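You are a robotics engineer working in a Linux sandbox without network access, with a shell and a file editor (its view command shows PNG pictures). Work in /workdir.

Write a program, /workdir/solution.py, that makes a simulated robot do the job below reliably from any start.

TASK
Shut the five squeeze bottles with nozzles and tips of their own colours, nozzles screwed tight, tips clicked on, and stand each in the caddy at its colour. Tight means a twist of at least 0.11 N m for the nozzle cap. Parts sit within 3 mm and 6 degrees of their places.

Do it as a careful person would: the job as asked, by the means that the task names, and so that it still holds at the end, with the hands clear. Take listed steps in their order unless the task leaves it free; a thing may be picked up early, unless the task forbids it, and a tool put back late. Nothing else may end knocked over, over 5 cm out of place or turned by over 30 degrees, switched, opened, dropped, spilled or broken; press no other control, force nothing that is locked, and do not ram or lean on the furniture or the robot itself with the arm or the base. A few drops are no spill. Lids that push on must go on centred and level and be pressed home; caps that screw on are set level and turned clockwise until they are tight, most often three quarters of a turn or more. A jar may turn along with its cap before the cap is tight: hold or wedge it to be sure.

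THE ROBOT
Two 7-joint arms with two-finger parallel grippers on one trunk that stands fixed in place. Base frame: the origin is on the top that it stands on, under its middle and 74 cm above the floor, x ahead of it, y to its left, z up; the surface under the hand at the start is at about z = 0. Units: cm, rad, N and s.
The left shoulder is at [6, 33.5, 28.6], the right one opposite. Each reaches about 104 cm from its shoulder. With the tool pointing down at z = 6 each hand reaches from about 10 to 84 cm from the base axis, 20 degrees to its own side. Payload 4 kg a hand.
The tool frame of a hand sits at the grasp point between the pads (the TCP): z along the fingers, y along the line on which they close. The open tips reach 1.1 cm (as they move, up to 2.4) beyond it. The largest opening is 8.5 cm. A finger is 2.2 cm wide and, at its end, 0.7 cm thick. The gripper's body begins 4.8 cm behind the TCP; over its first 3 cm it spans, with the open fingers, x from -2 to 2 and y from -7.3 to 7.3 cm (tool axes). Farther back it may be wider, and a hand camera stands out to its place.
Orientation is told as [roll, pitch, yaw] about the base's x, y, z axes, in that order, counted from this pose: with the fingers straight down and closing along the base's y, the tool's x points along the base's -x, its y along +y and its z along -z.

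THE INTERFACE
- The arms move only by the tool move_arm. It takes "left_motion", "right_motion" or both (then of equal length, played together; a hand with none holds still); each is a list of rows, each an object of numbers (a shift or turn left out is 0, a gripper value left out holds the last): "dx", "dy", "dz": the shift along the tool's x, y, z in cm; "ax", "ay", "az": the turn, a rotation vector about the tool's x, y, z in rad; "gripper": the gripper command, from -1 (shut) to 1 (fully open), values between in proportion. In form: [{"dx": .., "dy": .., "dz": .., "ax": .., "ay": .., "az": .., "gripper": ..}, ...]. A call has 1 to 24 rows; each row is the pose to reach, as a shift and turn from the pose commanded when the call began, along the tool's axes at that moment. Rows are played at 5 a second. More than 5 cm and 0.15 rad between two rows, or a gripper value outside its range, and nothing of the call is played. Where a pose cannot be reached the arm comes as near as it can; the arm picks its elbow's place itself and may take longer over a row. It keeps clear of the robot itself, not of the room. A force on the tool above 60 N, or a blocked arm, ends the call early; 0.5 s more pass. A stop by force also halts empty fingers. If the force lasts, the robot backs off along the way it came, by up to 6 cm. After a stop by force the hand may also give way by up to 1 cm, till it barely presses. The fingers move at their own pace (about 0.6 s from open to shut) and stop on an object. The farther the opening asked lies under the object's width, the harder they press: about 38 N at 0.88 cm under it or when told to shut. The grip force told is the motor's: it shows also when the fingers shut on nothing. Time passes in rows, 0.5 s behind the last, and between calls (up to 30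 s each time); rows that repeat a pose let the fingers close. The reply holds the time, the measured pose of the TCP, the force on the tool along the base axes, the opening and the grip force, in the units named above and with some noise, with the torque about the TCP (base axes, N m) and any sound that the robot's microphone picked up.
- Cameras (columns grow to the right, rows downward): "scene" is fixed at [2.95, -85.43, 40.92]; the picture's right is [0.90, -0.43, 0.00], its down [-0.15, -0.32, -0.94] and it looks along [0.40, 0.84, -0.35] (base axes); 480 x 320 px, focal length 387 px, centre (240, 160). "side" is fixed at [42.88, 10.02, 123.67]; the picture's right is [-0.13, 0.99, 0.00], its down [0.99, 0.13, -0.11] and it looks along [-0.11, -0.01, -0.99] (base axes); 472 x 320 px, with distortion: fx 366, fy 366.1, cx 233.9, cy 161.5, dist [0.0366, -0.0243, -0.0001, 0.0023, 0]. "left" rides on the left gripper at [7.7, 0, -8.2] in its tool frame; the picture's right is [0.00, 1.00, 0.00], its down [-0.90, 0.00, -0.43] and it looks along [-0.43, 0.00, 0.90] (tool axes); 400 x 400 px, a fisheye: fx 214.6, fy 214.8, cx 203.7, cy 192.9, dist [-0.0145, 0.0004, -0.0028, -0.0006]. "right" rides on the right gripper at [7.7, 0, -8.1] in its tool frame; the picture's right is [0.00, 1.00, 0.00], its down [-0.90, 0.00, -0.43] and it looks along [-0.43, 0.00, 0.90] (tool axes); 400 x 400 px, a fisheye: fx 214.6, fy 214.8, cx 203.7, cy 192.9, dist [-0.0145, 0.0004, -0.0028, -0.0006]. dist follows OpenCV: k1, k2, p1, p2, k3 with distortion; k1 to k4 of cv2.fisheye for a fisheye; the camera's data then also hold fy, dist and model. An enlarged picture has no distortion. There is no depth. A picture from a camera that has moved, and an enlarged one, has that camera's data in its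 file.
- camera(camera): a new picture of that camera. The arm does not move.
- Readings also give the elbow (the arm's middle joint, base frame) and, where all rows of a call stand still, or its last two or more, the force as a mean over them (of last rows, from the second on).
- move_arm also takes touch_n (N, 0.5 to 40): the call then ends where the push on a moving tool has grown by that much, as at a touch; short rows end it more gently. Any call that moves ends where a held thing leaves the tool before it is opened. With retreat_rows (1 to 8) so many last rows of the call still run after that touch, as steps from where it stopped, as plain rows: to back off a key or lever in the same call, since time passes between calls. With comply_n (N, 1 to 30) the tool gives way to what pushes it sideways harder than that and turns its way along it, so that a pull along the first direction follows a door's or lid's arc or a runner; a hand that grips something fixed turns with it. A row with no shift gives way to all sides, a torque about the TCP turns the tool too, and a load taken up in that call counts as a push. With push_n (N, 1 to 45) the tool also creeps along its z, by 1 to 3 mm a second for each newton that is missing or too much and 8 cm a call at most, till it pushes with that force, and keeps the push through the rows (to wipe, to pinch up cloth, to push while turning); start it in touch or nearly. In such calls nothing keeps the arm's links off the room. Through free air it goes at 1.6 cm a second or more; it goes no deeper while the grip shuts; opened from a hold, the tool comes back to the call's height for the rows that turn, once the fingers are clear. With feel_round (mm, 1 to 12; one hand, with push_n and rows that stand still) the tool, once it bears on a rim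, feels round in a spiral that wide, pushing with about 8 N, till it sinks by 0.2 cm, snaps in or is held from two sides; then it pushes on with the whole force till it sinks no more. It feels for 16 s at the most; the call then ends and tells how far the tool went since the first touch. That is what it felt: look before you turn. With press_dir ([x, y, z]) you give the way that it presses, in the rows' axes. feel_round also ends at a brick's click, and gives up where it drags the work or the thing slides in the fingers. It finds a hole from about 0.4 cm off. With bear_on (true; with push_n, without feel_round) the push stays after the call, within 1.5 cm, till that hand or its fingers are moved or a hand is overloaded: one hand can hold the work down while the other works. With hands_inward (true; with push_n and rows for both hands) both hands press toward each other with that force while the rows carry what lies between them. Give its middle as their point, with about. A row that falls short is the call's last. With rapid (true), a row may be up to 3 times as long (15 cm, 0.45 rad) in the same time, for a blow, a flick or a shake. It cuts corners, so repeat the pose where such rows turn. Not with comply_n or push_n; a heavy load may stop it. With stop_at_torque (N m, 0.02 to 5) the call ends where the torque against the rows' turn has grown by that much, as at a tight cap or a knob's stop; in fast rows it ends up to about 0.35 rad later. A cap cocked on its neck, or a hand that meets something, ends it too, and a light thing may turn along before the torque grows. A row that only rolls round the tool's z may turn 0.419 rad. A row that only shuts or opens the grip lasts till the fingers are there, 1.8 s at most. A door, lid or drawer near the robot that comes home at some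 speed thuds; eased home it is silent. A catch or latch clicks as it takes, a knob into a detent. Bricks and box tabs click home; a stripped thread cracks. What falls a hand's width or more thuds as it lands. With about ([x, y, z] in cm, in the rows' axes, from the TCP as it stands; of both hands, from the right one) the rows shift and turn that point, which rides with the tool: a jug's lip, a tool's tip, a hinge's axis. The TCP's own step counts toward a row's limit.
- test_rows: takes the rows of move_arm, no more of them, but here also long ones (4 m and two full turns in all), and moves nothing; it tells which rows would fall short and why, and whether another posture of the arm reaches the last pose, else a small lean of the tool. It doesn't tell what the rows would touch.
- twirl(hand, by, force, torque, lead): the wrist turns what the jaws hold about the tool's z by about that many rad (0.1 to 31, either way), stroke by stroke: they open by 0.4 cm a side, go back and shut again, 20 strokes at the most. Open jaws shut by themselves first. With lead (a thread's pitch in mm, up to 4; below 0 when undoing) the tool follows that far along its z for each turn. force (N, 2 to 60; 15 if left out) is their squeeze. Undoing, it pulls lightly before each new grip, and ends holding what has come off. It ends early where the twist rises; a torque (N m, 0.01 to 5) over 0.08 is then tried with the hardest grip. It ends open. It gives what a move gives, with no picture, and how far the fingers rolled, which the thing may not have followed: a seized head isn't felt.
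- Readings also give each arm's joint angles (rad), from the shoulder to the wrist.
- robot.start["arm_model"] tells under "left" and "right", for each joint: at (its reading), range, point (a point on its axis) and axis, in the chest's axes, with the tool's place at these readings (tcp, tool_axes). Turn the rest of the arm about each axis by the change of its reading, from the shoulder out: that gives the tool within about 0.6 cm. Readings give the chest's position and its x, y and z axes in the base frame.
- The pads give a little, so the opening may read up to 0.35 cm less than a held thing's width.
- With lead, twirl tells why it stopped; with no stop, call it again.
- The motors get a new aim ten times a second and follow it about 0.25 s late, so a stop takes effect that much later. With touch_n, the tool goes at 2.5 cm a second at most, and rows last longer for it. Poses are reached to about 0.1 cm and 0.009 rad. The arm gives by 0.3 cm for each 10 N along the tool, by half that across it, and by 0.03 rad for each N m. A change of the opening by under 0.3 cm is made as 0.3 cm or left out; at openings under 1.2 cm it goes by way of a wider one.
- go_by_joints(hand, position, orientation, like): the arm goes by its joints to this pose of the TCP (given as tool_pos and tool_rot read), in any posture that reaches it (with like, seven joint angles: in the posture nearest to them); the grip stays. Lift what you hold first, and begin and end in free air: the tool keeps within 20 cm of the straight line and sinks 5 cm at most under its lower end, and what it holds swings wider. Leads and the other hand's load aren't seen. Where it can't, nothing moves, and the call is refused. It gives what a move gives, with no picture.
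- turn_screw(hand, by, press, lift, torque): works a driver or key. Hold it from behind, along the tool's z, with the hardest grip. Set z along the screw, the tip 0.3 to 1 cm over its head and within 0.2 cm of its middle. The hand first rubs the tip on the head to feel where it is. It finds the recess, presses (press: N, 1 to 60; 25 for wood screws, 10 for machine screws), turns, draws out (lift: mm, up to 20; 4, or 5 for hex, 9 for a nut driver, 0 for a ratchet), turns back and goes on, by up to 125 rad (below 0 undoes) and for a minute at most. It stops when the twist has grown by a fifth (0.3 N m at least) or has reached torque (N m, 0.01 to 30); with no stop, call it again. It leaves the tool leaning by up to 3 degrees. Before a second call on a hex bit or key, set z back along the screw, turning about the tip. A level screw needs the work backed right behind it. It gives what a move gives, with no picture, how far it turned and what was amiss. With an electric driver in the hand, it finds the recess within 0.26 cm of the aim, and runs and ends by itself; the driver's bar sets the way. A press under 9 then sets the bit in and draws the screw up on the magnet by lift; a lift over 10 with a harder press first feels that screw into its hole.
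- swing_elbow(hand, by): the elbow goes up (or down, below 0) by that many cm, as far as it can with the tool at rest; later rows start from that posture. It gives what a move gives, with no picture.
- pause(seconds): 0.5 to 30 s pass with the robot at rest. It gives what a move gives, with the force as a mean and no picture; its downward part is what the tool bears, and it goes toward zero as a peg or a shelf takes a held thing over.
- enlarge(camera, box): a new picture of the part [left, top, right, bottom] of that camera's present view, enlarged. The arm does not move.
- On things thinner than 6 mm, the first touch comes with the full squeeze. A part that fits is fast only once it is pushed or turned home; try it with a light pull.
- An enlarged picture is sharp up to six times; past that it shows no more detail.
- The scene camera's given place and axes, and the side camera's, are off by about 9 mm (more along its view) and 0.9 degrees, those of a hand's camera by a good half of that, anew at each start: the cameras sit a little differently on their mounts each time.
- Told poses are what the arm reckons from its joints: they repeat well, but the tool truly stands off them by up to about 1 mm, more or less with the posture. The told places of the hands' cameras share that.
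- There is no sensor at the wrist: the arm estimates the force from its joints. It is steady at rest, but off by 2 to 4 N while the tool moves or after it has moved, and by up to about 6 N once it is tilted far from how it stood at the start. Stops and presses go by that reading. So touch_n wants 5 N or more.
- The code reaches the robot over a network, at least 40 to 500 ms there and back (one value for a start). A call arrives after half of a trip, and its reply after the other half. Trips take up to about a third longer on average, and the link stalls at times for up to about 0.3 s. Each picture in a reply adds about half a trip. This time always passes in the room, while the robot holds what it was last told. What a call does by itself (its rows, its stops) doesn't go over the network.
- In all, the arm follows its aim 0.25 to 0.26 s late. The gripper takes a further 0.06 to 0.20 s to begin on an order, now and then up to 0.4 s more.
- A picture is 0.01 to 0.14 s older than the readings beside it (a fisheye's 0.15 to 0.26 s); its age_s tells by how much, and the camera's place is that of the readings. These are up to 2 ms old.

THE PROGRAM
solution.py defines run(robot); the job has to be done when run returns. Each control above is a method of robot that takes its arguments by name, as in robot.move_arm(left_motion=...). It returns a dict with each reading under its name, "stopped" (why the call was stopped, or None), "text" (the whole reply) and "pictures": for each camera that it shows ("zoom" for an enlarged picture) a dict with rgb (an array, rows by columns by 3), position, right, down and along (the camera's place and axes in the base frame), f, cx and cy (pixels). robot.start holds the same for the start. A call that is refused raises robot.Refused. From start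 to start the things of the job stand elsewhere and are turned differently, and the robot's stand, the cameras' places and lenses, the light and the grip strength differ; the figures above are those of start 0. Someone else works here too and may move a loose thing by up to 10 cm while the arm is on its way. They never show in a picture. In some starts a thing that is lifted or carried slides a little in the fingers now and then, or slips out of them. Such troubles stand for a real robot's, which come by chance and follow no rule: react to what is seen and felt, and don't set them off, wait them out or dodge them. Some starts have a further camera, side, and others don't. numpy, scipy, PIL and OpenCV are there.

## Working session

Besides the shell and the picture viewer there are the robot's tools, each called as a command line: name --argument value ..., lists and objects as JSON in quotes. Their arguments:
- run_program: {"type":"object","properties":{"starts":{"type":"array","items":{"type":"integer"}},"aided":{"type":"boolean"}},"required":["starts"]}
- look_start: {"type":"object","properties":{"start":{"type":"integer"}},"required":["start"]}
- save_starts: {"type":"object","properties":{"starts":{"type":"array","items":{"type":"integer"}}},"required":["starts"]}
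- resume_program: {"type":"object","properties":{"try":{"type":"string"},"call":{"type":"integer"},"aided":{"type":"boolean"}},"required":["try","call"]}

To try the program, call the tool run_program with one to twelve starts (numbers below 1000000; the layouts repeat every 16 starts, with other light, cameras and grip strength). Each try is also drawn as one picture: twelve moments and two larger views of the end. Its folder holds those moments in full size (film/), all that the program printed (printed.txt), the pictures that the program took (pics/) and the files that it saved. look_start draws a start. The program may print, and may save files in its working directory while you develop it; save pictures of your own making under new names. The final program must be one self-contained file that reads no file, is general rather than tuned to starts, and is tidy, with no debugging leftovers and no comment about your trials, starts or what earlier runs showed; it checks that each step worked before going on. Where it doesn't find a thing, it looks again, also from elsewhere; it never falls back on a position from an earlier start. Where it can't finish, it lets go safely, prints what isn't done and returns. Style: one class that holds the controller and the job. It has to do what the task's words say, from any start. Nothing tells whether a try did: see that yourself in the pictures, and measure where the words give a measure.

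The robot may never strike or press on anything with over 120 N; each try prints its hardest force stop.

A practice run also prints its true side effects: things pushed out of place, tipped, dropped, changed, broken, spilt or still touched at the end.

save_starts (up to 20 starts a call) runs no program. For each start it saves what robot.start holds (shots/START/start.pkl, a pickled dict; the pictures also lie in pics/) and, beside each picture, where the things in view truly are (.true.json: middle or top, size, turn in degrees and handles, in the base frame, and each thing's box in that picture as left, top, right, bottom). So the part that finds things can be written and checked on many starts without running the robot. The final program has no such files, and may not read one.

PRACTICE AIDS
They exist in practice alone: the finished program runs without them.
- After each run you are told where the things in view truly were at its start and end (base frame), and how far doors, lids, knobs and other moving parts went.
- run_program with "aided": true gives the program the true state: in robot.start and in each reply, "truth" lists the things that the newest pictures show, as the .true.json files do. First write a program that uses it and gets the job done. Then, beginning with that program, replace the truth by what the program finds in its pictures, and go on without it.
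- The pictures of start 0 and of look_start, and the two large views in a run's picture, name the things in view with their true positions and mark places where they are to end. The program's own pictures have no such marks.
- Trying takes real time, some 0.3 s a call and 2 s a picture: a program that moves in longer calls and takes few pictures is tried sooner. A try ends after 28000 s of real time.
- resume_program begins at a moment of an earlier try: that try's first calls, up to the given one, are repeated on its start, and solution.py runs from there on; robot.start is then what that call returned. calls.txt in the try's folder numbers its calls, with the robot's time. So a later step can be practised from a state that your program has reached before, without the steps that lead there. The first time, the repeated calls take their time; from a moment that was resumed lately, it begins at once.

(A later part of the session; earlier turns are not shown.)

```bash
cd /workdir && cat src/00_head.py src/10_geom.py
```

```text
"""Shuts five squeeze bottles with their nozzles and tips and stands them in the caddy.

Lengths are in cm and poses are 4 x 4 matrices in the base frame.  A bottle, a nozzle
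and a tip are solids of revolution, told by the middle of their lower end (``base``)
and the direction to their upper end (``axis``).
"""
import contextlib
import functools
import itertools
import warnings
from collections import deque
from types import SimpleNamespace as Record

import cv2
import numpy as np
from scipy.ndimage import map_coordinates
from scipy.optimize import least_squares
from scipy.spatial import cKDTree
from scipy.spatial.transform import Rotation

HANDS = ('left', 'right')
SIDE = {'left': 1, 'right': -1}
OTHER = {'left': 'right', 'right': 'left'}
UP = np.array([0., 0., 1.])
FINGERS_DOWN = np.diag([-1., 1., -1.])
CIRCLE = np.array([(np.cos(a), np.sin(a), 0.) for a in np.arange(72) * np.pi / 36])

# The arms
UPPER_ARM, FOREARM, WRIST_TO_TCP = 42.08, 31.44, 30.95
JOINT_SIGNS = {'left': np.array([-1, 1, 1, 1, 1, 1, 1]), 'right': np.array([1, 1, -1, 1, -1, 1, -1])}
SWINGS, BRANCHES = np.tile(np.linspace(-1.35, 1.35, 13), 2), np.repeat([1, -1], 13)
LINK_RADIUS, LINK_MARGIN, PAD_MARGIN, BODY_MARGIN = 4.8, 5.6, .15, .7
FULL_OPENING = 8.5
MAST_BRACKET = (4., 0.), 4.1, 11.    # middle, radius and height of a plate that juts out of the robot's mast
REARMOST = -22.                     # the hands keep ahead of this x, since the room behind is never looked at
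LENS = np.array([7.7, 0., -8.2])
LENS_SLANT = np.radians(25.5)

# Paint colours: the usual hue, and the least saturation by hue, both in plain and in burnt-out parts of a picture
COLOURS = {'pink': Record(hue=-20, plain={-52: .45, -42: .34, 4: .36}, burnt={-63: .18, 0: .22}),
           'yellow': Record(hue=63, plain={47: .45, 82: .45}, burnt={54: .5, 58: .4, 62: .3, 82: .3}),
           'orange': Record(hue=17, plain={7: .45, 23: .45, 26.5: .56, 28: .8}, burnt={7: .4, 29: .4, 33: .56, 40: .52, 53: .42}),
           'teal': Record(hue=180, plain={160: .36, 202: .36}, burnt={160: .22, 200: .22}),
           'purple': Record(hue=280, plain={244: .36, 250: .29, 308: .29}, burnt={250: .25, 297: .22})}

# Convex pieces of each kind of thing, as circles (height, radius) about its axis
SHAPES = {'bottle': [[(0, 1.9), (.15, 2.05), (8.3, 2.05), (9.25, 1.15)], [(9.2, 1.15), (9.47, 1.15)]],
          'nozzle': [[(0, 1.36), (.08, 1.4), (1.5, 1.4), (1.62, 1.27)], [(1.6, .68), (2.72, .53)],
                     [(2.7, .29), (3.8, .29), (4, .17)]],
          'tip': [[(0, .58), (.07, .65), (1.68, .65), (1.83, .58), (1.9, .44)]]}
NECK = [(9.4, .95), (11, .95)]
LENGTH = {'bottle': 11., 'nozzle': 4., 'tip': 1.9}
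RADIUS = {'bottle': 2.05, 'nozzle': 1.4, 'tip': .65}
PICTURE_AREA = {'bottle': (9, 70), 'nozzle': (3.3, 13), 'tip': (.9, 4.6)}
TIP_SEAM = 1.22

# What can sit on a bottle, with its height over the bottle's foot
LOOSE_NOZZLE, TIGHT_NOZZLE = ('nozzle', 10.25), ('nozzle', 9.65)
LOOSE_TIP, CLICKED_TIP = ('tip', 12.55), ('tip', 12.45)

# The furniture
CADDY_SIZE = np.array([29.2, 8., 4.2])
CADDY_FLOOR, HOLE_RADIUS, HOLE_PITCH, LABEL_TO_HOLE, HOLE_TO_MIDDLE = 1., 2.17, 5.5, 3.72, 1.1
LEAFLET_SIZE = (42., 19.3, 27.)
SILL_DEPTH, SILL_HEIGHT = 6., 14.5
BOARD_SIZE = np.array([24., 26.])
BOARD_HEIGHT, PEG_HEIGHT, PEG_PITCH = .9, 1.1, 5.05

# The left hand holds a bottle this high over its foot, and that foot at this place, for the right hand to work on
HOLD_HEIGHT = 4.8
WORK_FOOT = np.array([31., -10., 20.])

# Screwing a nozzle on: cm a turn, rad a stroke, and the torque in N m that ends a stroke
THREAD_PITCH, STROKE, TIGHTENING_TORQUE = .3, 4.7, .3

# What the left camera looks at in a survey (x, y), from which azimuth and how slanted; the right one mirrors it
SURVEY = [(54, 12, 180, 28), (59, 36, -175, 30), (40, 58, -150, 6), (14, 52, -85, -14),
          (22, 54, -115, 14), (18, 18, -50, 14), (28, 18, 170, 14)]

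# The height map of the table top
CELL, MAP_CORNER, MAP_SHAPE = .2, np.array([-30., -105.]), (600, 1050)


def unit(v):
    return v / np.linalg.norm(v, axis=-1, keepdims=True)


def heading(azimuth):
    return np.array([np.cos(azimuth), np.sin(azimuth), 0.])


def azimuth_of(v):
    return np.arctan2(v[1], v[0])


def turn(rotvec):
    return Rotation.from_rotvec(rotvec).as_matrix()


def turns(axis, angles):
    """Rotation matrices about a coordinate axis, for an array of angles."""
    i, j = (axis + 1) % 3, (axis + 2) % 3
    out = np.zeros(np.shape(angles) + (3, 3))
    out[..., axis, axis] = 1
    out[..., i, i] = out[..., j, j] = np.cos(angles)
    out[..., j, i] = np.sin(angles)
    out[..., i, j] = -np.sin(angles)
    return out


def pose_of(position, axes=np.eye(3)):
    pose = np.eye(4)
    pose[:3, :3], pose[:3, 3] = axes, position
    return pose


def camera_pose(picture):
    return pose_of(picture['position'], np.column_stack([picture['right'], picture['down'], picture['along']]))


def shifted(pose, by):
    return pose_of(pose[:3, 3] + by, pose[:3, :3])


def backed(pose, by):
    return shifted(pose, -by * pose[:3, 2])


def carried(poses, points):
    """Points given in the frame of one pose or of many, in the base frame."""
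    return points @ np.swapaxes(poses[..., :3, :3], -1, -2) + poses[..., None, :3, 3]


def tool_axes(azimuth, tilt=0.):
    """Fingers down with the camera toward the azimuth; a tilt leans the hand to that side."""
    out = heading(azimuth)
    x, z = np.cos(tilt) * out - np.sin(tilt) * UP, -np.sin(tilt) * out - np.cos(tilt) * UP
    return np.column_stack([x, np.cross(z, x), z])


HOLD_POSE = backed(pose_of(WORK_FOOT + HOLD_HEIGHT * UP, tool_axes(np.radians(-115), -np.pi / 2)), .5)


def viewpoint(target, azimuth, slant, distance):
    """The tool pose whose camera looks at the target from that azimuth, slanted from above."""
    axes = tool_axes(azimuth, slant - LENS_SLANT)
    lens = target + distance * (np.sin(slant) * heading(azimuth) + np.cos(slant) * UP)
    return pose_of(lens - axes @ LENS, axes)


def between(corners):
    """Joint angles in small steps along straight legs."""
    return np.concatenate([np.linspace(a, b, 3 + int(np.abs(b - a).max() / .15 + np.abs(b - a)[:6].max() / .1))
                           for a, b in zip(corners, corners[1:])])


def finger_reach(opening):
    """How far the fingers reach past the TCP."""
    return np.interp(opening, [1.3, 2.8, 4.2, 6, 8.5], [2.4, 2.35, 2.2, 1.88, 1.1])


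@functools.lru_cache(256)
def hand_points(opening):
    """Points in the tool frame on the two pads, and on the rest of the hand."""
    def sheet(xs, corners, spacing):
        line = np.concatenate([np.linspace(a, b, 2 + int(np.linalg.norm(np.subtract(b, a)) / spacing))
                               for a, b in zip(corners, corners[1:])])
        return np.array([(x, side * y, z) for x in xs for y, z in line for side in (-1, 1)])

    def block(xs, y, z_low, z_high):
        return sheet(xs, [(0, z_low), (y, z_low), (y, z_high), (0, z_high)], 1.5)

    half, end = opening / 2, finger_reach(opening)
    pads = np.r_[sheet(np.linspace(-1.1, 1.1, 5), [(half, end), (half + .65, end)], .4),
                 sheet((-1.1, 0, 1.1), [(half, end - 3.7), (half, end), (half + .65, end), (half + .65, end - .6),
                                        (half + 1.4, end - .7), (half + 1.4, end - 3.7)], .6)]
    rings = [(radius * np.cos(a), radius * np.sin(a), z) for a in np.arange(16) * np.pi / 8
             for radius, z in ((3.75, -9.5), (3.75, -11), (4.6, -13))]
    body = np.concatenate([
        sheet((-1.9, 0, 1.9), [(half + 1.4, end - 3.7), (half + 3.4, end - 5), (6.3 + .13 * opening, -7.2), (3.75, -10)], 1.3),
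        sheet((-2, 0, 2), [(half, end - 4.5), (min(half, 1.5), -4.8), (0, -4.8)], 1.3), rings,
        block((6.7, 8.3, 10), 1.5, -12, -8.2), block((5, 6.6, 8.2), 4.6, -17, -13.6), block((-5.3, -3.8), 2.5, -12.6, -8.2)])
    return pads, body


def in_hand(points, opening):
    """Whether points in the tool frame lie within the fingers or the gripper's body."""
    x, y, z = np.abs(points[..., 0]), np.abs(points[..., 1]) - opening / 2, points[..., 2] - finger_reach(opening)
    return (((x < 1.2) & (y > 0) & (y < 1.5) & (z < .1) & (z > -4))
            | ((x < 2) & (y < 3.4) & (z < -3.7) & (z > -16) & ((y > 0) | (points[..., 2] < -4.8))))


def colour_cast(rgb):
    """A camera's gains for red, green and blue, from what is nearly grey in its picture."""
    pixels = rgb.reshape(-1, 3) + np.float32(1)
    low, high = pixels.min(1), pixels.max(1)
    grey = np.r_[pixels[(low > 60) & (high < 245) & (low > .7 * high)], np.ones((1, 3))]
    return np.float32(np.median(grey / grey[:, 1:2], 0) / [1, 1, 1.02])


def paint_masks(rgb, cast):
    """For each colour, where the picture shows it."""
    smooth = cv2.GaussianBlur(rgb.astype(np.float32) / 255, (0, 0), .7)
    burnt = smooth.max(-1) > .97
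    hue, saturation, value = cv2.split(cv2.cvtColor(np.where(burnt[..., None], smooth, smooth / cast), cv2.COLOR_RGB2HSV))

    def within(limits):
        return saturation > np.interp((hue - min(limits)) % 360 + min(limits), list(limits), list(limits.values()), right=2)

    return {colour: cv2.morphologyEx(np.uint8(np.where(burnt, within(paint.burnt), within(paint.plain)) & (value > .1)),
                                     cv2.MORPH_OPEN, np.ones((3, 3), np.uint8)) for colour, paint in COLOURS.items()}


def softened(errors):
    """Residuals for a least-squares fit in which outliers weigh little."""
    return np.sign(errors) * np.sqrt(np.log1p(errors ** 2))


def passing(point, origins, rays):
    """How near the rays pass the point."""
    return np.linalg.norm(np.cross(point - origins, rays), axis=-1)


def meet(origin_a, ray_a, origin_b, ray_b):
    """Where two rays come nearest, and by how much they miss each other."""
    normal = np.cross(ray_a, ray_b)
    size = np.maximum(np.linalg.norm(normal, axis=-1, keepdims=True), 1e-6)
    gap = origin_b - origin_a
    far = np.sum(np.cross(gap, ray_b) * normal, -1, keepdims=True) / size ** 2
    miss = np.sum(gap * normal, -1, keepdims=True) / size
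    return origin_a + far * ray_a + miss * normal / size / 2, miss[..., 0]


def ray_distance(origins, rays, base, axis, pieces):
    """By how much each ray passes the outline of a solid of revolution; below zero inside it."""
    cosine = rays @ axis
    sine = np.sqrt(np.maximum(1 - cosine ** 2, 1e-9))
    offset = origins - base
    offset = offset - np.sum(offset * rays, -1, keepdims=True) * rays
    along = offset @ axis / sine
    across = np.sqrt(np.maximum(np.sum(offset ** 2, -1) - along ** 2, 0))
    angle = np.radians(np.r_[-90, -87:-80:4, -76:-10:7, -8, -4, 0, 4, 8, 13:80:7, 83, 87, 90])
    rise, run = np.sin(angle), np.cos(angle)
    place = across[:, None] * run + along[:, None] * rise
    stretch = np.sqrt(run ** 2 + cosine[:, None] ** 2 * rise ** 2)
    climb = sine[:, None] * rise
    return np.min([(place - np.max([h * climb + r * stretch for h, r in piece], 0)).max(1) for piece in pieces], 0)


def frame_about(axis):
    """Axes whose z is the given direction and whose y is level."""
    y = unit(np.cross(UP, axis)) if abs(axis[2]) < .9999 else np.array([0., 1., 0.])
    x = unit(np.cross(y, axis))
    return np.column_stack([x, np.cross(axis, x), axis])


def thing_of(kind, colour, base, axis, mounted=()):
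    """A bottle, nozzle or tip; mounted lists the (kind, height) of what sits on a bottle."""
    return Record(kind=kind, colour=colour, base=np.array(base, float), axis=np.array(axis, float), mounted=list(mounted))


def moved(thing, pose):
    return thing_of(thing.kind, thing.colour, carried(pose, thing.base[None])[0], pose[:3, :3] @ thing.axis, thing.mounted)


def middle(thing):
    return thing.base + thing.axis * {'bottle': 4.6, 'nozzle': 1.25, 'tip': .95}[thing.kind]


def pointed(thing, axis):
    """The thing turned about its middle."""
    return thing_of(thing.kind, thing.colour, middle(thing) - axis * np.linalg.norm(middle(thing) - thing.base), axis, thing.mounted)


def levelled(thing):
    """The thing standing straight or lying flat, if it nearly does."""
    if abs(thing.axis[2]) > .97:
        return pointed(thing, UP * np.sign(thing.axis[2]))
    if abs(thing.axis[2]) < {'bottle': .1, 'nozzle': .15, 'tip': .3}[thing.kind]:
        return pointed(thing, heading(azimuth_of(thing.axis)))
    return thing


def look_alikes(thing):
    """The ways of lying that are easily taken for each other: end for end, or a nozzle tipped onto its spout."""
    if stands(thing) or thing.kind == 'tip':
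        return [thing]
    flat = heading(azimuth_of(thing.axis))
    if thing.kind == 'nozzle':
        return [pointed(thing, axis) for axis in (flat, unit(flat - .49 * UP), -flat)]
    return [thing, pointed(thing, -thing.axis)]


def between_pads(held, play=0.):
    """A thing in the tool frame as the shut pads settle it: flat against them, and in their middle but for their play."""
    flat = pointed(held, unit(held.axis * ([1, 0, 1] if abs(held.axis[1]) < .8 else [0, 1, 0])))
    aside = middle(held)[1]
    return moved(flat, pose_of([0, np.clip(aside, -play, play) - aside, 0]))


def taken_apart(bottle):
    """The bottle without its topmost part, and that part."""
    *rest, (kind, height) = bottle.mounted
    return [thing_of('bottle', bottle.colour, bottle.base, bottle.axis, rest),
            thing_of(kind, bottle.colour, bottle.base + height * bottle.axis, bottle.axis)]


def stands(thing):
    return abs(thing.axis[2]) > .8


def key_of(thing):
    return thing.kind, thing.colour


def painted_pieces(thing):
    return [[(h + height, r) for h, r in piece] for kind, height in [(thing.kind, 0)] + thing.mounted for piece in SHAPES[kind]]


def surface(thing, spacing):
    """Points that cover the thing's skin."""
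    rings = []
    for piece in painted_pieces(thing) + [NECK] * (thing.kind == 'bottle'):
        corners = np.array([(piece[0][0], 0), *piece, (piece[-1][0], 0)])
        for a, b in zip(corners, corners[1:]):
            for height, radius in np.linspace(a, b, 1 + int(np.linalg.norm(b - a) / spacing), endpoint=False):
                angles = np.linspace(0, 2 * np.pi, 4 + int(6.3 * radius / spacing), endpoint=False)
                rings.append(np.c_[radius * np.cos(angles), radius * np.sin(angles), np.full(len(angles), height)])
    return carried(pose_of(thing.base, frame_about(thing.axis)), np.concatenate(rings))


def lowest(thing):
    """The height of the thing's lowest point."""
    return thing.base[2] + min(h * thing.axis[2] - r * np.hypot(*thing.axis[:2]) for piece in painted_pieces(thing) for h, r in piece)


def off_axis(point, thing):
    """Where a point lies along the thing's axis, and its offset from that axis."""
    along = (point - thing.base) @ thing.axis
    return along, point - thing.base - along * thing.axis


def anyhow(hand, held):
    """Accepts any grasp."""
    return True


def angle_between(a, b):
    return np.arccos(np.clip(a @ b, -1, 1))


def turn_between(a, b):
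    """The least turn that takes one direction into another."""
    return turn(unit(np.cross(a, b) + 1e-12) * angle_between(a, b))


def cells(points):
    index = np.clip(np.rint((points[..., :2] - MAP_CORNER) / CELL).astype(int), 0, np.array(MAP_SHAPE) - 1)
    return index[..., 0], index[..., 1]


def map_points():
    return MAP_CORNER + CELL * np.stack(np.indices(MAP_SHAPE), -1)


def swollen(heights, margin):
    """A height map grown by a margin, to all sides and upward."""
    sizes = {tuple(1 + 2 * np.ceil(margin / CELL * heading(a)[:2] - .3).astype(int)) for a in (.26, .79, 1.31)}
    return margin + np.max([cv2.dilate(heights, np.ones(size, np.uint8)) for size in sizes], 0)


def pillar(centre, radius, height):
    return np.float32(np.where(np.linalg.norm(map_points() - centre[:2], axis=-1) < radius, height, -10))
```

```bash
cd /workdir && cat src/20_arm.py
```

```text
class Setback(Exception):
    """A step did not work; place tells where the table needs another look, if anywhere."""

    def __init__(self, message, place=None):
        super().__init__(message)
        self.place = place


class NoWay(Setback):
    """An arm finds no way to a pose."""


class OutOfReach(Setback):
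    """A thing cannot be found or grasped as things stand."""


class BottleJob:
    """The controller of the two arms and the job that they do."""

    def __init__(self, robot):
        self.robot = robot
        self.reading = robot.start
        chest = np.array(robot.start['chest position'])
        arms = robot.start['arm_model']
        self.shoulder = {h: chest + [*arms[h]['point'][0][:2], arms[h]['point'][1][2]] for h in HANDS}
        self.stand = np.max([pillar(chest, 6.6, 60)] + [pillar(self.shoulder[h], 4.6, 34) for h in HANDS], 0)
        self.joint_range = {h: np.array(arms[h]['range']) for h in HANDS}
        self.fisheye = {h: robot.start['pictures'][h] for h in HANDS}
        self.cast = {h: colour_cast(self.fisheye[h]['rgb']) for h in HANDS}
        self.lens_mount = {h: np.linalg.inv(self.tool(h)) @ camera_pose(self.fisheye[h]) for h in HANDS}
        self.lens_error = {h: np.eye(4) for h in HANDS}
        self.held = dict.fromkeys(HANDS)        # each hand's load, in its tool frame
        self.grip_width = {}
        self.at_work = False                    # whether the left hand holds its bottle ready for the right one
        self.things = {}                        # what lies on the table, by kind and colour
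        self.lost = set()
        self.misses = []                        # places where a closer look found nothing
        self.caddy = self.furniture = self.heights = self.swollen = None
        self.blocked = deque(maxlen=3)          # places where putting a thing down has lately failed
        self.failures = {h: deque(maxlen=12) for h in HANDS}    # poses that a hand has lately fallen short of, or missed with
        self.surveys = 0
        self.random = np.random.default_rng(0)
        self.snapped = self.giving_up = False

    # ------------------------------------------------------------------ readings and plain moves

    def call(self, control, **arguments):
        try:
            reply = getattr(self.robot, control)(**arguments)
        except self.robot.Refused as refusal:
            raise NoWay(f'{control} was refused: {refusal}') from None
        if 'left_tool_pos' in reply:
            self.reading = reply
        self.snapped |= any(sound in str(reply.get('heard')) for sound in ('snap', 'click'))
        for hand in HANDS:
            if self.held[hand] and self.opening(hand) < self.grip_width[hand] - .7:
                thing = self.let_go(hand)
                self.lost.add(key_of(thing))
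                raise Setback(f'the {thing.colour} {thing.kind} slipped out of the {hand} hand')
        return reply

    def tool(self, hand):
        axes = Rotation.from_euler('xyz', self.reading[f'{hand}_tool_rot']).as_matrix() @ FINGERS_DOWN
        return pose_of(self.reading[f'{hand}_tool_pos'], axes)

    def joints(self, hand):
        return np.array(self.reading[f'{hand}_joint angles'])

    def opening(self, hand):
        return self.reading[f'{hand}_gripper_width']

    def error_to(self, hand, pose):
        """The shift and the turn from the tool to a pose, in the tool's axes."""
        delta = np.linalg.inv(self.tool(hand)) @ pose
        return delta[:3, 3], Rotation.from_matrix(delta[:3, :3]).as_rotvec()

    def move(self, hand, pose, step=3., **options):
        """Moves in a straight line and tells why the move was stopped, if it was."""
        shift, twist = self.error_to(hand, pose)
        count = int(min(24, 1 + max(np.linalg.norm(shift) / step, np.linalg.norm(twist) / 0.12)))
        rows = [dict(zip(('dx', 'dy', 'dz', 'ax', 'ay', 'az'), (np.r_[shift, twist] * k / count).tolist()))
                for k in range(1, count + 1)]
        return self.call('move_arm', **{f'{hand}_motion': rows}, **options)['stopped']

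    def go(self, hand, pose, tolerance=None):
        """Moves through free air; with a tolerance, corrects until the reading is that near."""
        for _ in range(4):
            stopped = self.move(hand, pose)
            if stopped:
                raise Setback(f'the {hand} hand was stopped: {stopped}', self.tool(hand)[:3, 3])
            shift, twist = map(np.linalg.norm, self.error_to(hand, pose))
            if shift < (tolerance or 0.5) and twist < 0.03:
                return
        if shift > 0.5 or twist > 0.05:
            self.failures[hand].append(pose)
            raise NoWay(f'the {hand} hand falls short')

    def lift(self, hand, pose):
        """Rises to the pose and tells so; where the robot's own body is in the way, backs out along the fingers instead."""
        try:
            self.go(hand, pose)
        except NoWay:
            if self.hand_room(backed(self.tool(hand), 9), self.opening(hand)) > 0:
                self.go(hand, backed(self.tool(hand), 9))
            return False
        return True

    def feel(self, hand, pose, step=.3):
        """Moves gently until the pose or a touch, and tells how far from the pose it ends."""
        self.move(hand, pose, step, touch_n=8)
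        return np.linalg.norm(self.error_to(hand, pose)[0])

    def grip(self, hand, width):
        command = float(np.clip(2 * width / FULL_OPENING - 1, -1, 1))
        self.call('move_arm', **{f'{hand}_motion': [{'gripper': command}] * 2})
        return self.opening(hand)

    def free_hands(self):
        return [hand for hand in HANDS if not self.held[hand]]

    def load(self, hand):
        """What the hand holds, in the base frame."""
        return moved(self.held[hand], self.tool(hand))

    def take_hold(self, hand, thing):
        self.held[hand] = moved(thing, np.linalg.inv(self.tool(hand)))
        self.grip_width[hand] = self.opening(hand)

    def let_go(self, hand):
        """Counts the hand's load among the things on the table again."""
        thing = self.things[key_of(self.held[hand])] = self.load(hand)
        self.held[hand] = None
        self.at_work &= hand != 'left'
        return thing

    # ------------------------------------------------------------------ kinematics and ways

    def inverse(self, hand, poses):
        """Joint angles (poses, postures, 7) for all elbow swings and both shoulder branches."""
        axes = poses[:, None, :3, :3]
        line = poses[:, None, :3, 3] - WRIST_TO_TCP * axes[..., 2] - self.shoulder[hand]
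        length = np.linalg.norm(line, axis=-1, keepdims=True)
        along = line / length
        cosine = np.clip((UPPER_ARM ** 2 + length ** 2 - FOREARM ** 2) / (2 * UPPER_ARM * length), -1, 1)
        lean = UP + [0, .3 * SIDE[hand], 0]
        high = unit(lean - (along @ lean)[..., None] * along)
        out = np.cos(SWINGS)[:, None] * high + np.sin(SWINGS)[:, None] * np.cross(along, high)
        sine = np.sqrt(1 - cosine ** 2)
        upper, across = cosine * along + sine * out, sine * along - cosine * out
        bend = np.arccos(np.clip(np.sum(unit(line - UPPER_ARM * upper) * upper, -1), -1, 1))
        frame = np.stack([across, np.cross(upper, across), upper], -1)
        wrist = np.swapaxes(frame @ turns(1, bend), -1, -2) @ axes @ np.diag([-1., -1., 1.])

        def zyz(m, sign):
            return [np.arctan2(sign * m[..., 1, 2], sign * m[..., 0, 2]),
                    sign * np.arccos(np.clip(m[..., 2, 2], -1, 1)),
                    np.arctan2(sign * m[..., 2, 1], -sign * m[..., 2, 0])]

        return np.stack(zyz(frame, BRANCHES) + [bend] + zyz(wrist, 1), -1) * JOINT_SIGNS[hand]

    def forward(self, hand, joints):
        """The tool's pose, and points along the middle of the arm's links, for joint angles (..., 7)."""
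        a = np.moveaxis(joints * JOINT_SIGNS[hand], -1, 0)
        upper = turns(2, a[0]) @ turns(1, a[1]) @ turns(2, a[2])
        fore = upper @ turns(1, a[3])
        axes = fore @ turns(2, a[4]) @ turns(1, a[5]) @ turns(2, a[6]) @ np.diag([-1., -1., 1.])
        elbow = self.shoulder[hand] + UPPER_ARM * upper[..., 2]
        wrist = elbow + FOREARM * fore[..., 2]
        pose = np.zeros(joints.shape[:-1] + (4, 4))
        pose[..., :3, :3], pose[..., :3, 3], pose[..., 3, 3] = axes, wrist + WRIST_TO_TCP * axes[..., 2], 1
        links = [start[..., None, :] + np.array(steps)[:, None] * frame[..., None, :, 2] for start, frame, steps in (
            (elbow, upper, range(-20, 0, 5)), (elbow, fore, range(0, 31, 5)), (wrist, axes, range(0, 17, 4)))]
        return pose, np.concatenate(links, -2)

    def headroom(self, points, margin, stand_margin=None):
        """How far sets of points (..., n, 3) stay above everything, past a margin to all sides; the robot's stand has its own."""
        margins = margin, margin + .4 if stand_margin is None else stand_margin
        if margins not in self.swollen:
            self.swollen[margins] = np.maximum(swollen(self.heights, margins[0]), swollen(self.stand, margins[1]))
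        return (points[..., 2] - self.swollen[margins][cells(points)]).min(-1)

    def hand_room(self, poses, opening):
        """The headroom of the hand at these poses."""
        pads, body = hand_points(opening)
        return np.minimum(self.headroom(carried(poses, pads), PAD_MARGIN), self.headroom(carried(poses, body), BODY_MARGIN))

    def postures(self, hand, poses):
        """Joint angles at the first pose from which straight moves reach the others; best first, with costs."""
        joints = self.inverse(hand, np.array(poses))
        low, high = self.joint_range[hand].T
        margin = np.minimum(joints - low, high - joints).min((0, 2))
        smooth = np.abs(np.diff(joints, axis=0)).max((0, 2), initial=0) < 1.5
        free = (self.headroom(self.forward(hand, joints)[1], LINK_MARGIN) > 0).all(0)
        straightest = joints[..., [3, 5]].min((0, 2))
        wrist = backed(poses[0], WRIST_TO_TCP)[:3, 3]
        round_mast = max(0, min(18 - wrist[0], 18 - SIDE[hand] * wrist[1]))
        failed = sum((np.abs(np.array(poses) - pose) < [.35, .35, .35, 2.5]).all((1, 2)).any() for pose in self.failures[hand])
        cost = (.8 * SWINGS ** 2 + .25 * np.abs(joints[0] - self.joints(hand)).max(-1) + .2 * round_mast + 2 * failed
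                + 4 * np.maximum(0, .35 - margin) + 3 * np.maximum(0, .6 - straightest))
        usable = (margin > .08) & smooth & free & (straightest > .25) & (round_mast < 13)
        order = [k for k in np.argsort(cost) if usable[k]]
        return joints[0, order], cost[order]

    def outside(self, hand, joints):
        """Points on the hand and on what it holds, and along the links, at these joint angles."""
        pose, links = self.forward(hand, joints)
        points = list(hand_points(self.opening(hand))) + ([surface(self.held[hand], 1.)] if self.held[hand] else [])
        return carried(pose, np.concatenate(points)), links

    def arm_gap(self, hand, path, other=None):
        """The least distance, up to 9, between this arm along a path of joint angles and the other arm."""
        radii = (0, LINK_RADIUS)
        others = zip(self.outside(OTHER[hand], self.joints(OTHER[hand]) if other is None else other), radii)
        return min(9, *(cKDTree(theirs).query(mine.reshape(-1, 3), distance_upper_bound=9 + a + b)[0].min() - a - b
                        for (theirs, a), (mine, b) in itertools.product(others, zip(self.outside(hand, path), radii))))

    def raised(self, hand, joints, gap):
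        """Joint angles step by step straight up from these, as far as the arm goes and keeps the gap to the other one."""
        low, high = self.joint_range[hand].T
        pose, found = self.forward(hand, joints)[0], [joints]
        for options in self.inverse(hand, np.array([shifted(pose, UP * rise) for rise in range(5, 31, 5)])):
            nearest = options[np.argmin(np.abs(options - found[-1]).sum(1))]
            if (np.abs(nearest - found[-1]).max() > .8 or np.minimum(nearest - low, high - nearest).min() < .03
                    or self.arm_gap(hand, nearest) < gap):
                break
            found.append(nearest)
        return found

    def way(self, hand, goal, gap):
        """Corners in joint space that lead to the goal, clear of the room and by the gap of the other arm.

        The first corner lies straight over the tool, and the last one over the goal.  Gives None if no way is found.
        """
        held, (low, high) = self.held[hand], self.joint_range[hand].T
        loose = held and held.mounted and held.mounted[-1] in (LOOSE_NOZZLE, LOOSE_TIP) and stands(self.load(hand))

        def clear(a, b, margin):
            path = between([a, b])
            points, links = self.outside(hand, path)
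            return (self.headroom(points, margin, margin - 1).min() > 0 and points[..., 0].min() > REARMOST
                    and self.headroom(links, LINK_RADIUS + margin, 2 + margin).min() > 0
                    and not (loose and (self.forward(hand, path)[0][:, 2, :3] @ held.axis).min() < .8)
                    and (gap == -np.inf or self.arm_gap(hand, path) > gap))

        for margin in (3., 1.2):
            ahead, behind = ([[joints] for joints in self.raised(hand, end, gap) if clear(joints, joints, margin)]
                             for end in (self.joints(hand), goal))
            for i, k in sorted(np.ndindex(len(ahead), len(behind)), key=lambda pair: sum(pair) + .1 * max(pair)):
                if clear(ahead[i][0], behind[k][0], margin):
                    return ahead[i] + behind[k]
            for scatter in np.linspace(.2, 1, 300 if ahead and behind else 0):
                first, last = (tree[self.random.integers(len(tree))] for tree in (ahead, behind))
                via = first[-1] + self.random.random() * (last[0] - first[-1]) + self.random.normal(0, scatter, 7)
                via = np.clip(via, np.maximum(low + .1, [-4, -4, -4, .4, -4, .3, -4]), high - .1)
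                reached, leads_on = clear(first[-1], via, margin), clear(via, last[0], margin)
                if reached and leads_on:
                    return first + [via] + last
                if reached:
                    ahead.append(first + [via])
                if leads_on:
                    behind.append([via] + last)
        return None

    def go_by_joints(self, hand, joints, splits=4):
        """Goes along a straight leg in joint space; in halves where it is long or refused."""
        start, pose = self.joints(hand), self.forward(hand, joints)[0]
        with warnings.catch_warnings():
            warnings.simplefilter('ignore')
            angles = Rotation.from_matrix(pose[:3, :3] @ FINGERS_DOWN).as_euler('xyz')
        if np.abs(joints - start)[:6].max() < 1.3 or splits < 3:
            try:
                stopped = self.call('go_by_joints', hand=hand, position=pose[:3, 3].tolist(),
                                    orientation=angles.tolist(), like=joints.tolist())['stopped']
            except NoWay:
                if not splits:
                    raise
            else:
                if stopped:
                    raise Setback(f'the {hand} arm was stopped: {stopped}', self.tool(hand)[:3, 3])
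                return
        for corner in ((start + joints) / 2, joints):
            self.go_by_joints(hand, corner, splits - 1)

    def follow_way(self, hand, goal):
        """Takes the arm to just over the goal, past the other arm; tells whether that worked."""
        start_gap, goal_gap = (self.arm_gap(hand, joints) for joints in (self.joints(hand), goal))
        way = goal_gap > 1 and self.way(hand, goal, min(3, start_gap - .3, goal_gap - .3))
        if not way:
            return False
        try:
            if np.abs(way[0] - self.joints(hand)).max() > .01 and not self.lift(hand, self.forward(hand, way[0])[0]):
                return False
            for corner in way[1:]:
                self.go_by_joints(hand, corner)
        except NoWay:
            return False
        return True

    def travel(self, hand, poses, together=False):
        """Takes the arm to the first pose, in a posture that also reaches the others.

        The other arm makes way where it has to, unless both are to work together.
        """
        options = self.inverse(hand, np.array(poses))
        for goal in self.postures(hand, poses)[0][:4]:
            shift, twist = self.error_to(hand, poses[0])
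            near = np.hypot(*shift[:2]) < 2.5 and np.linalg.norm(twist) < .3 and np.abs(goal - self.joints(hand)).max() < .8
            if not together:
                work = options[:, np.argmin(np.abs(options[0] - goal).sum(1))]
                way = [] if near else self.way(hand, goal, -np.inf)
                if way is None:
                    continue
                path = np.r_[between([self.joints(hand), *way, goal]), work]
                if self.arm_gap(hand, path) < 5 and not self.make_way(OTHER[hand], path) and self.arm_gap(hand, work) < 3:
                    continue
            if near or self.follow_way(hand, goal):
                return self.go(hand, poses[0])
        self.failures[hand].append(poses[0])
        raise NoWay(f'the {hand} arm finds no way')

    def make_way(self, hand, path=None):
        """Parks the arm on its own side, clear of a path that the other arm is to take; tells whether that worked.

        The hand turns only about the vertical.
        """
        tool, options = self.tool(hand), []
        for x, y, z, spin in itertools.product((22, 34, 44), (32, 48, 64), (32, 44), np.arange(8) * np.pi / 4):
            place = pose_of([x, y * SIDE[hand], z], turn(spin * UP) @ tool[:3, :3])
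            joints, costs = self.postures(hand, [place])
            if len(joints) and self.hand_room(place, FULL_OPENING) > 8:
                options.append((costs[0] + np.linalg.norm(place[:3, 3] - tool[:3, 3]) / 40, joints[0], place))
        options.sort(key=lambda option: option[0])
        clear = (option for gap in (7, 4) for option in options if path is None or self.arm_gap(OTHER[hand], path, option[1]) > gap)
        for _, joints, place in itertools.islice(clear, 4):
            if self.follow_way(hand, joints):
                self.go(hand, place)
                return True
        return False

    # ------------------------------------------------------------------ pictures

    def enlarge(self, hand, box):
        shot = self.call('enlarge', camera=hand, box=[int(round(v)) for v in box])['pictures']['zoom']
        return Record(hand=hand, rgb=shot['rgb'], f=shot['f'], centre=np.array([shot['cx'], shot['cy']]),
                      told=camera_pose(shot), hands=[(self.tool(h), self.opening(h)) for h in HANDS])

    def wide_view(self, hand):
        """Four enlarged quarters of the middle of the camera's view, joined into one picture."""
        self.call('pause', seconds=.5)
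        cx, cy = self.fisheye[hand]['cx'], self.fisheye[hand]['cy']
        size, f = 840, 500.
        joined = np.zeros((size, size, 3), np.uint8)
        for sx, sy in itertools.product((-1, 1), (-1, 1)):
            tile = self.enlarge(hand, [*np.minimum([cx - sx, cy - sy], [cx + sx * 134, cy + sy * 134]),
                                       *np.maximum([cx - sx, cy - sy], [cx + sx * 134, cy + sy * 134])])
            scale = f / tile.f
            warp = np.c_[scale * np.eye(2), size / 2 - scale * tile.centre]
            part = np.s_[(sy > 0) * size // 2:(1 + (sy > 0)) * size // 2, (sx > 0) * size // 2:(1 + (sx > 0)) * size // 2]
            joined[part] = cv2.warpAffine(tile.rgb, warp, (size, size))[part]
        return Record(hand=hand, rgb=joined, f=f, centre=np.full(2, size / 2), told=tile.told)

    def close_view(self, hand, point, radius):
        """An enlarged picture of the ball of that radius round the point."""
        self.call('pause', seconds=.5)
        x, y, z = self.tool(hand)[:3, :3].T @ (point - self.tool(hand)[:3, 3]) - LENS
        seen = np.array([y, -x * np.cos(LENS_SLANT) - z * np.sin(LENS_SLANT), z * np.cos(LENS_SLANT) - x * np.sin(LENS_SLANT)])
        camera = self.fisheye[hand]
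        off = np.hypot(*seen[:2]) + 1e-9
        middle = [camera['cx'], camera['cy']] + camera['f'] * np.arctan2(off, seen[2]) * seen[:2] / off
        half = np.clip(camera['f'] * radius / np.linalg.norm(seen), 30, 120)
        middle = np.clip(middle, half, np.array(camera['rgb'].shape[1::-1]) - half)
        return self.enlarge(hand, [*(middle - half), *(middle + half)])
```

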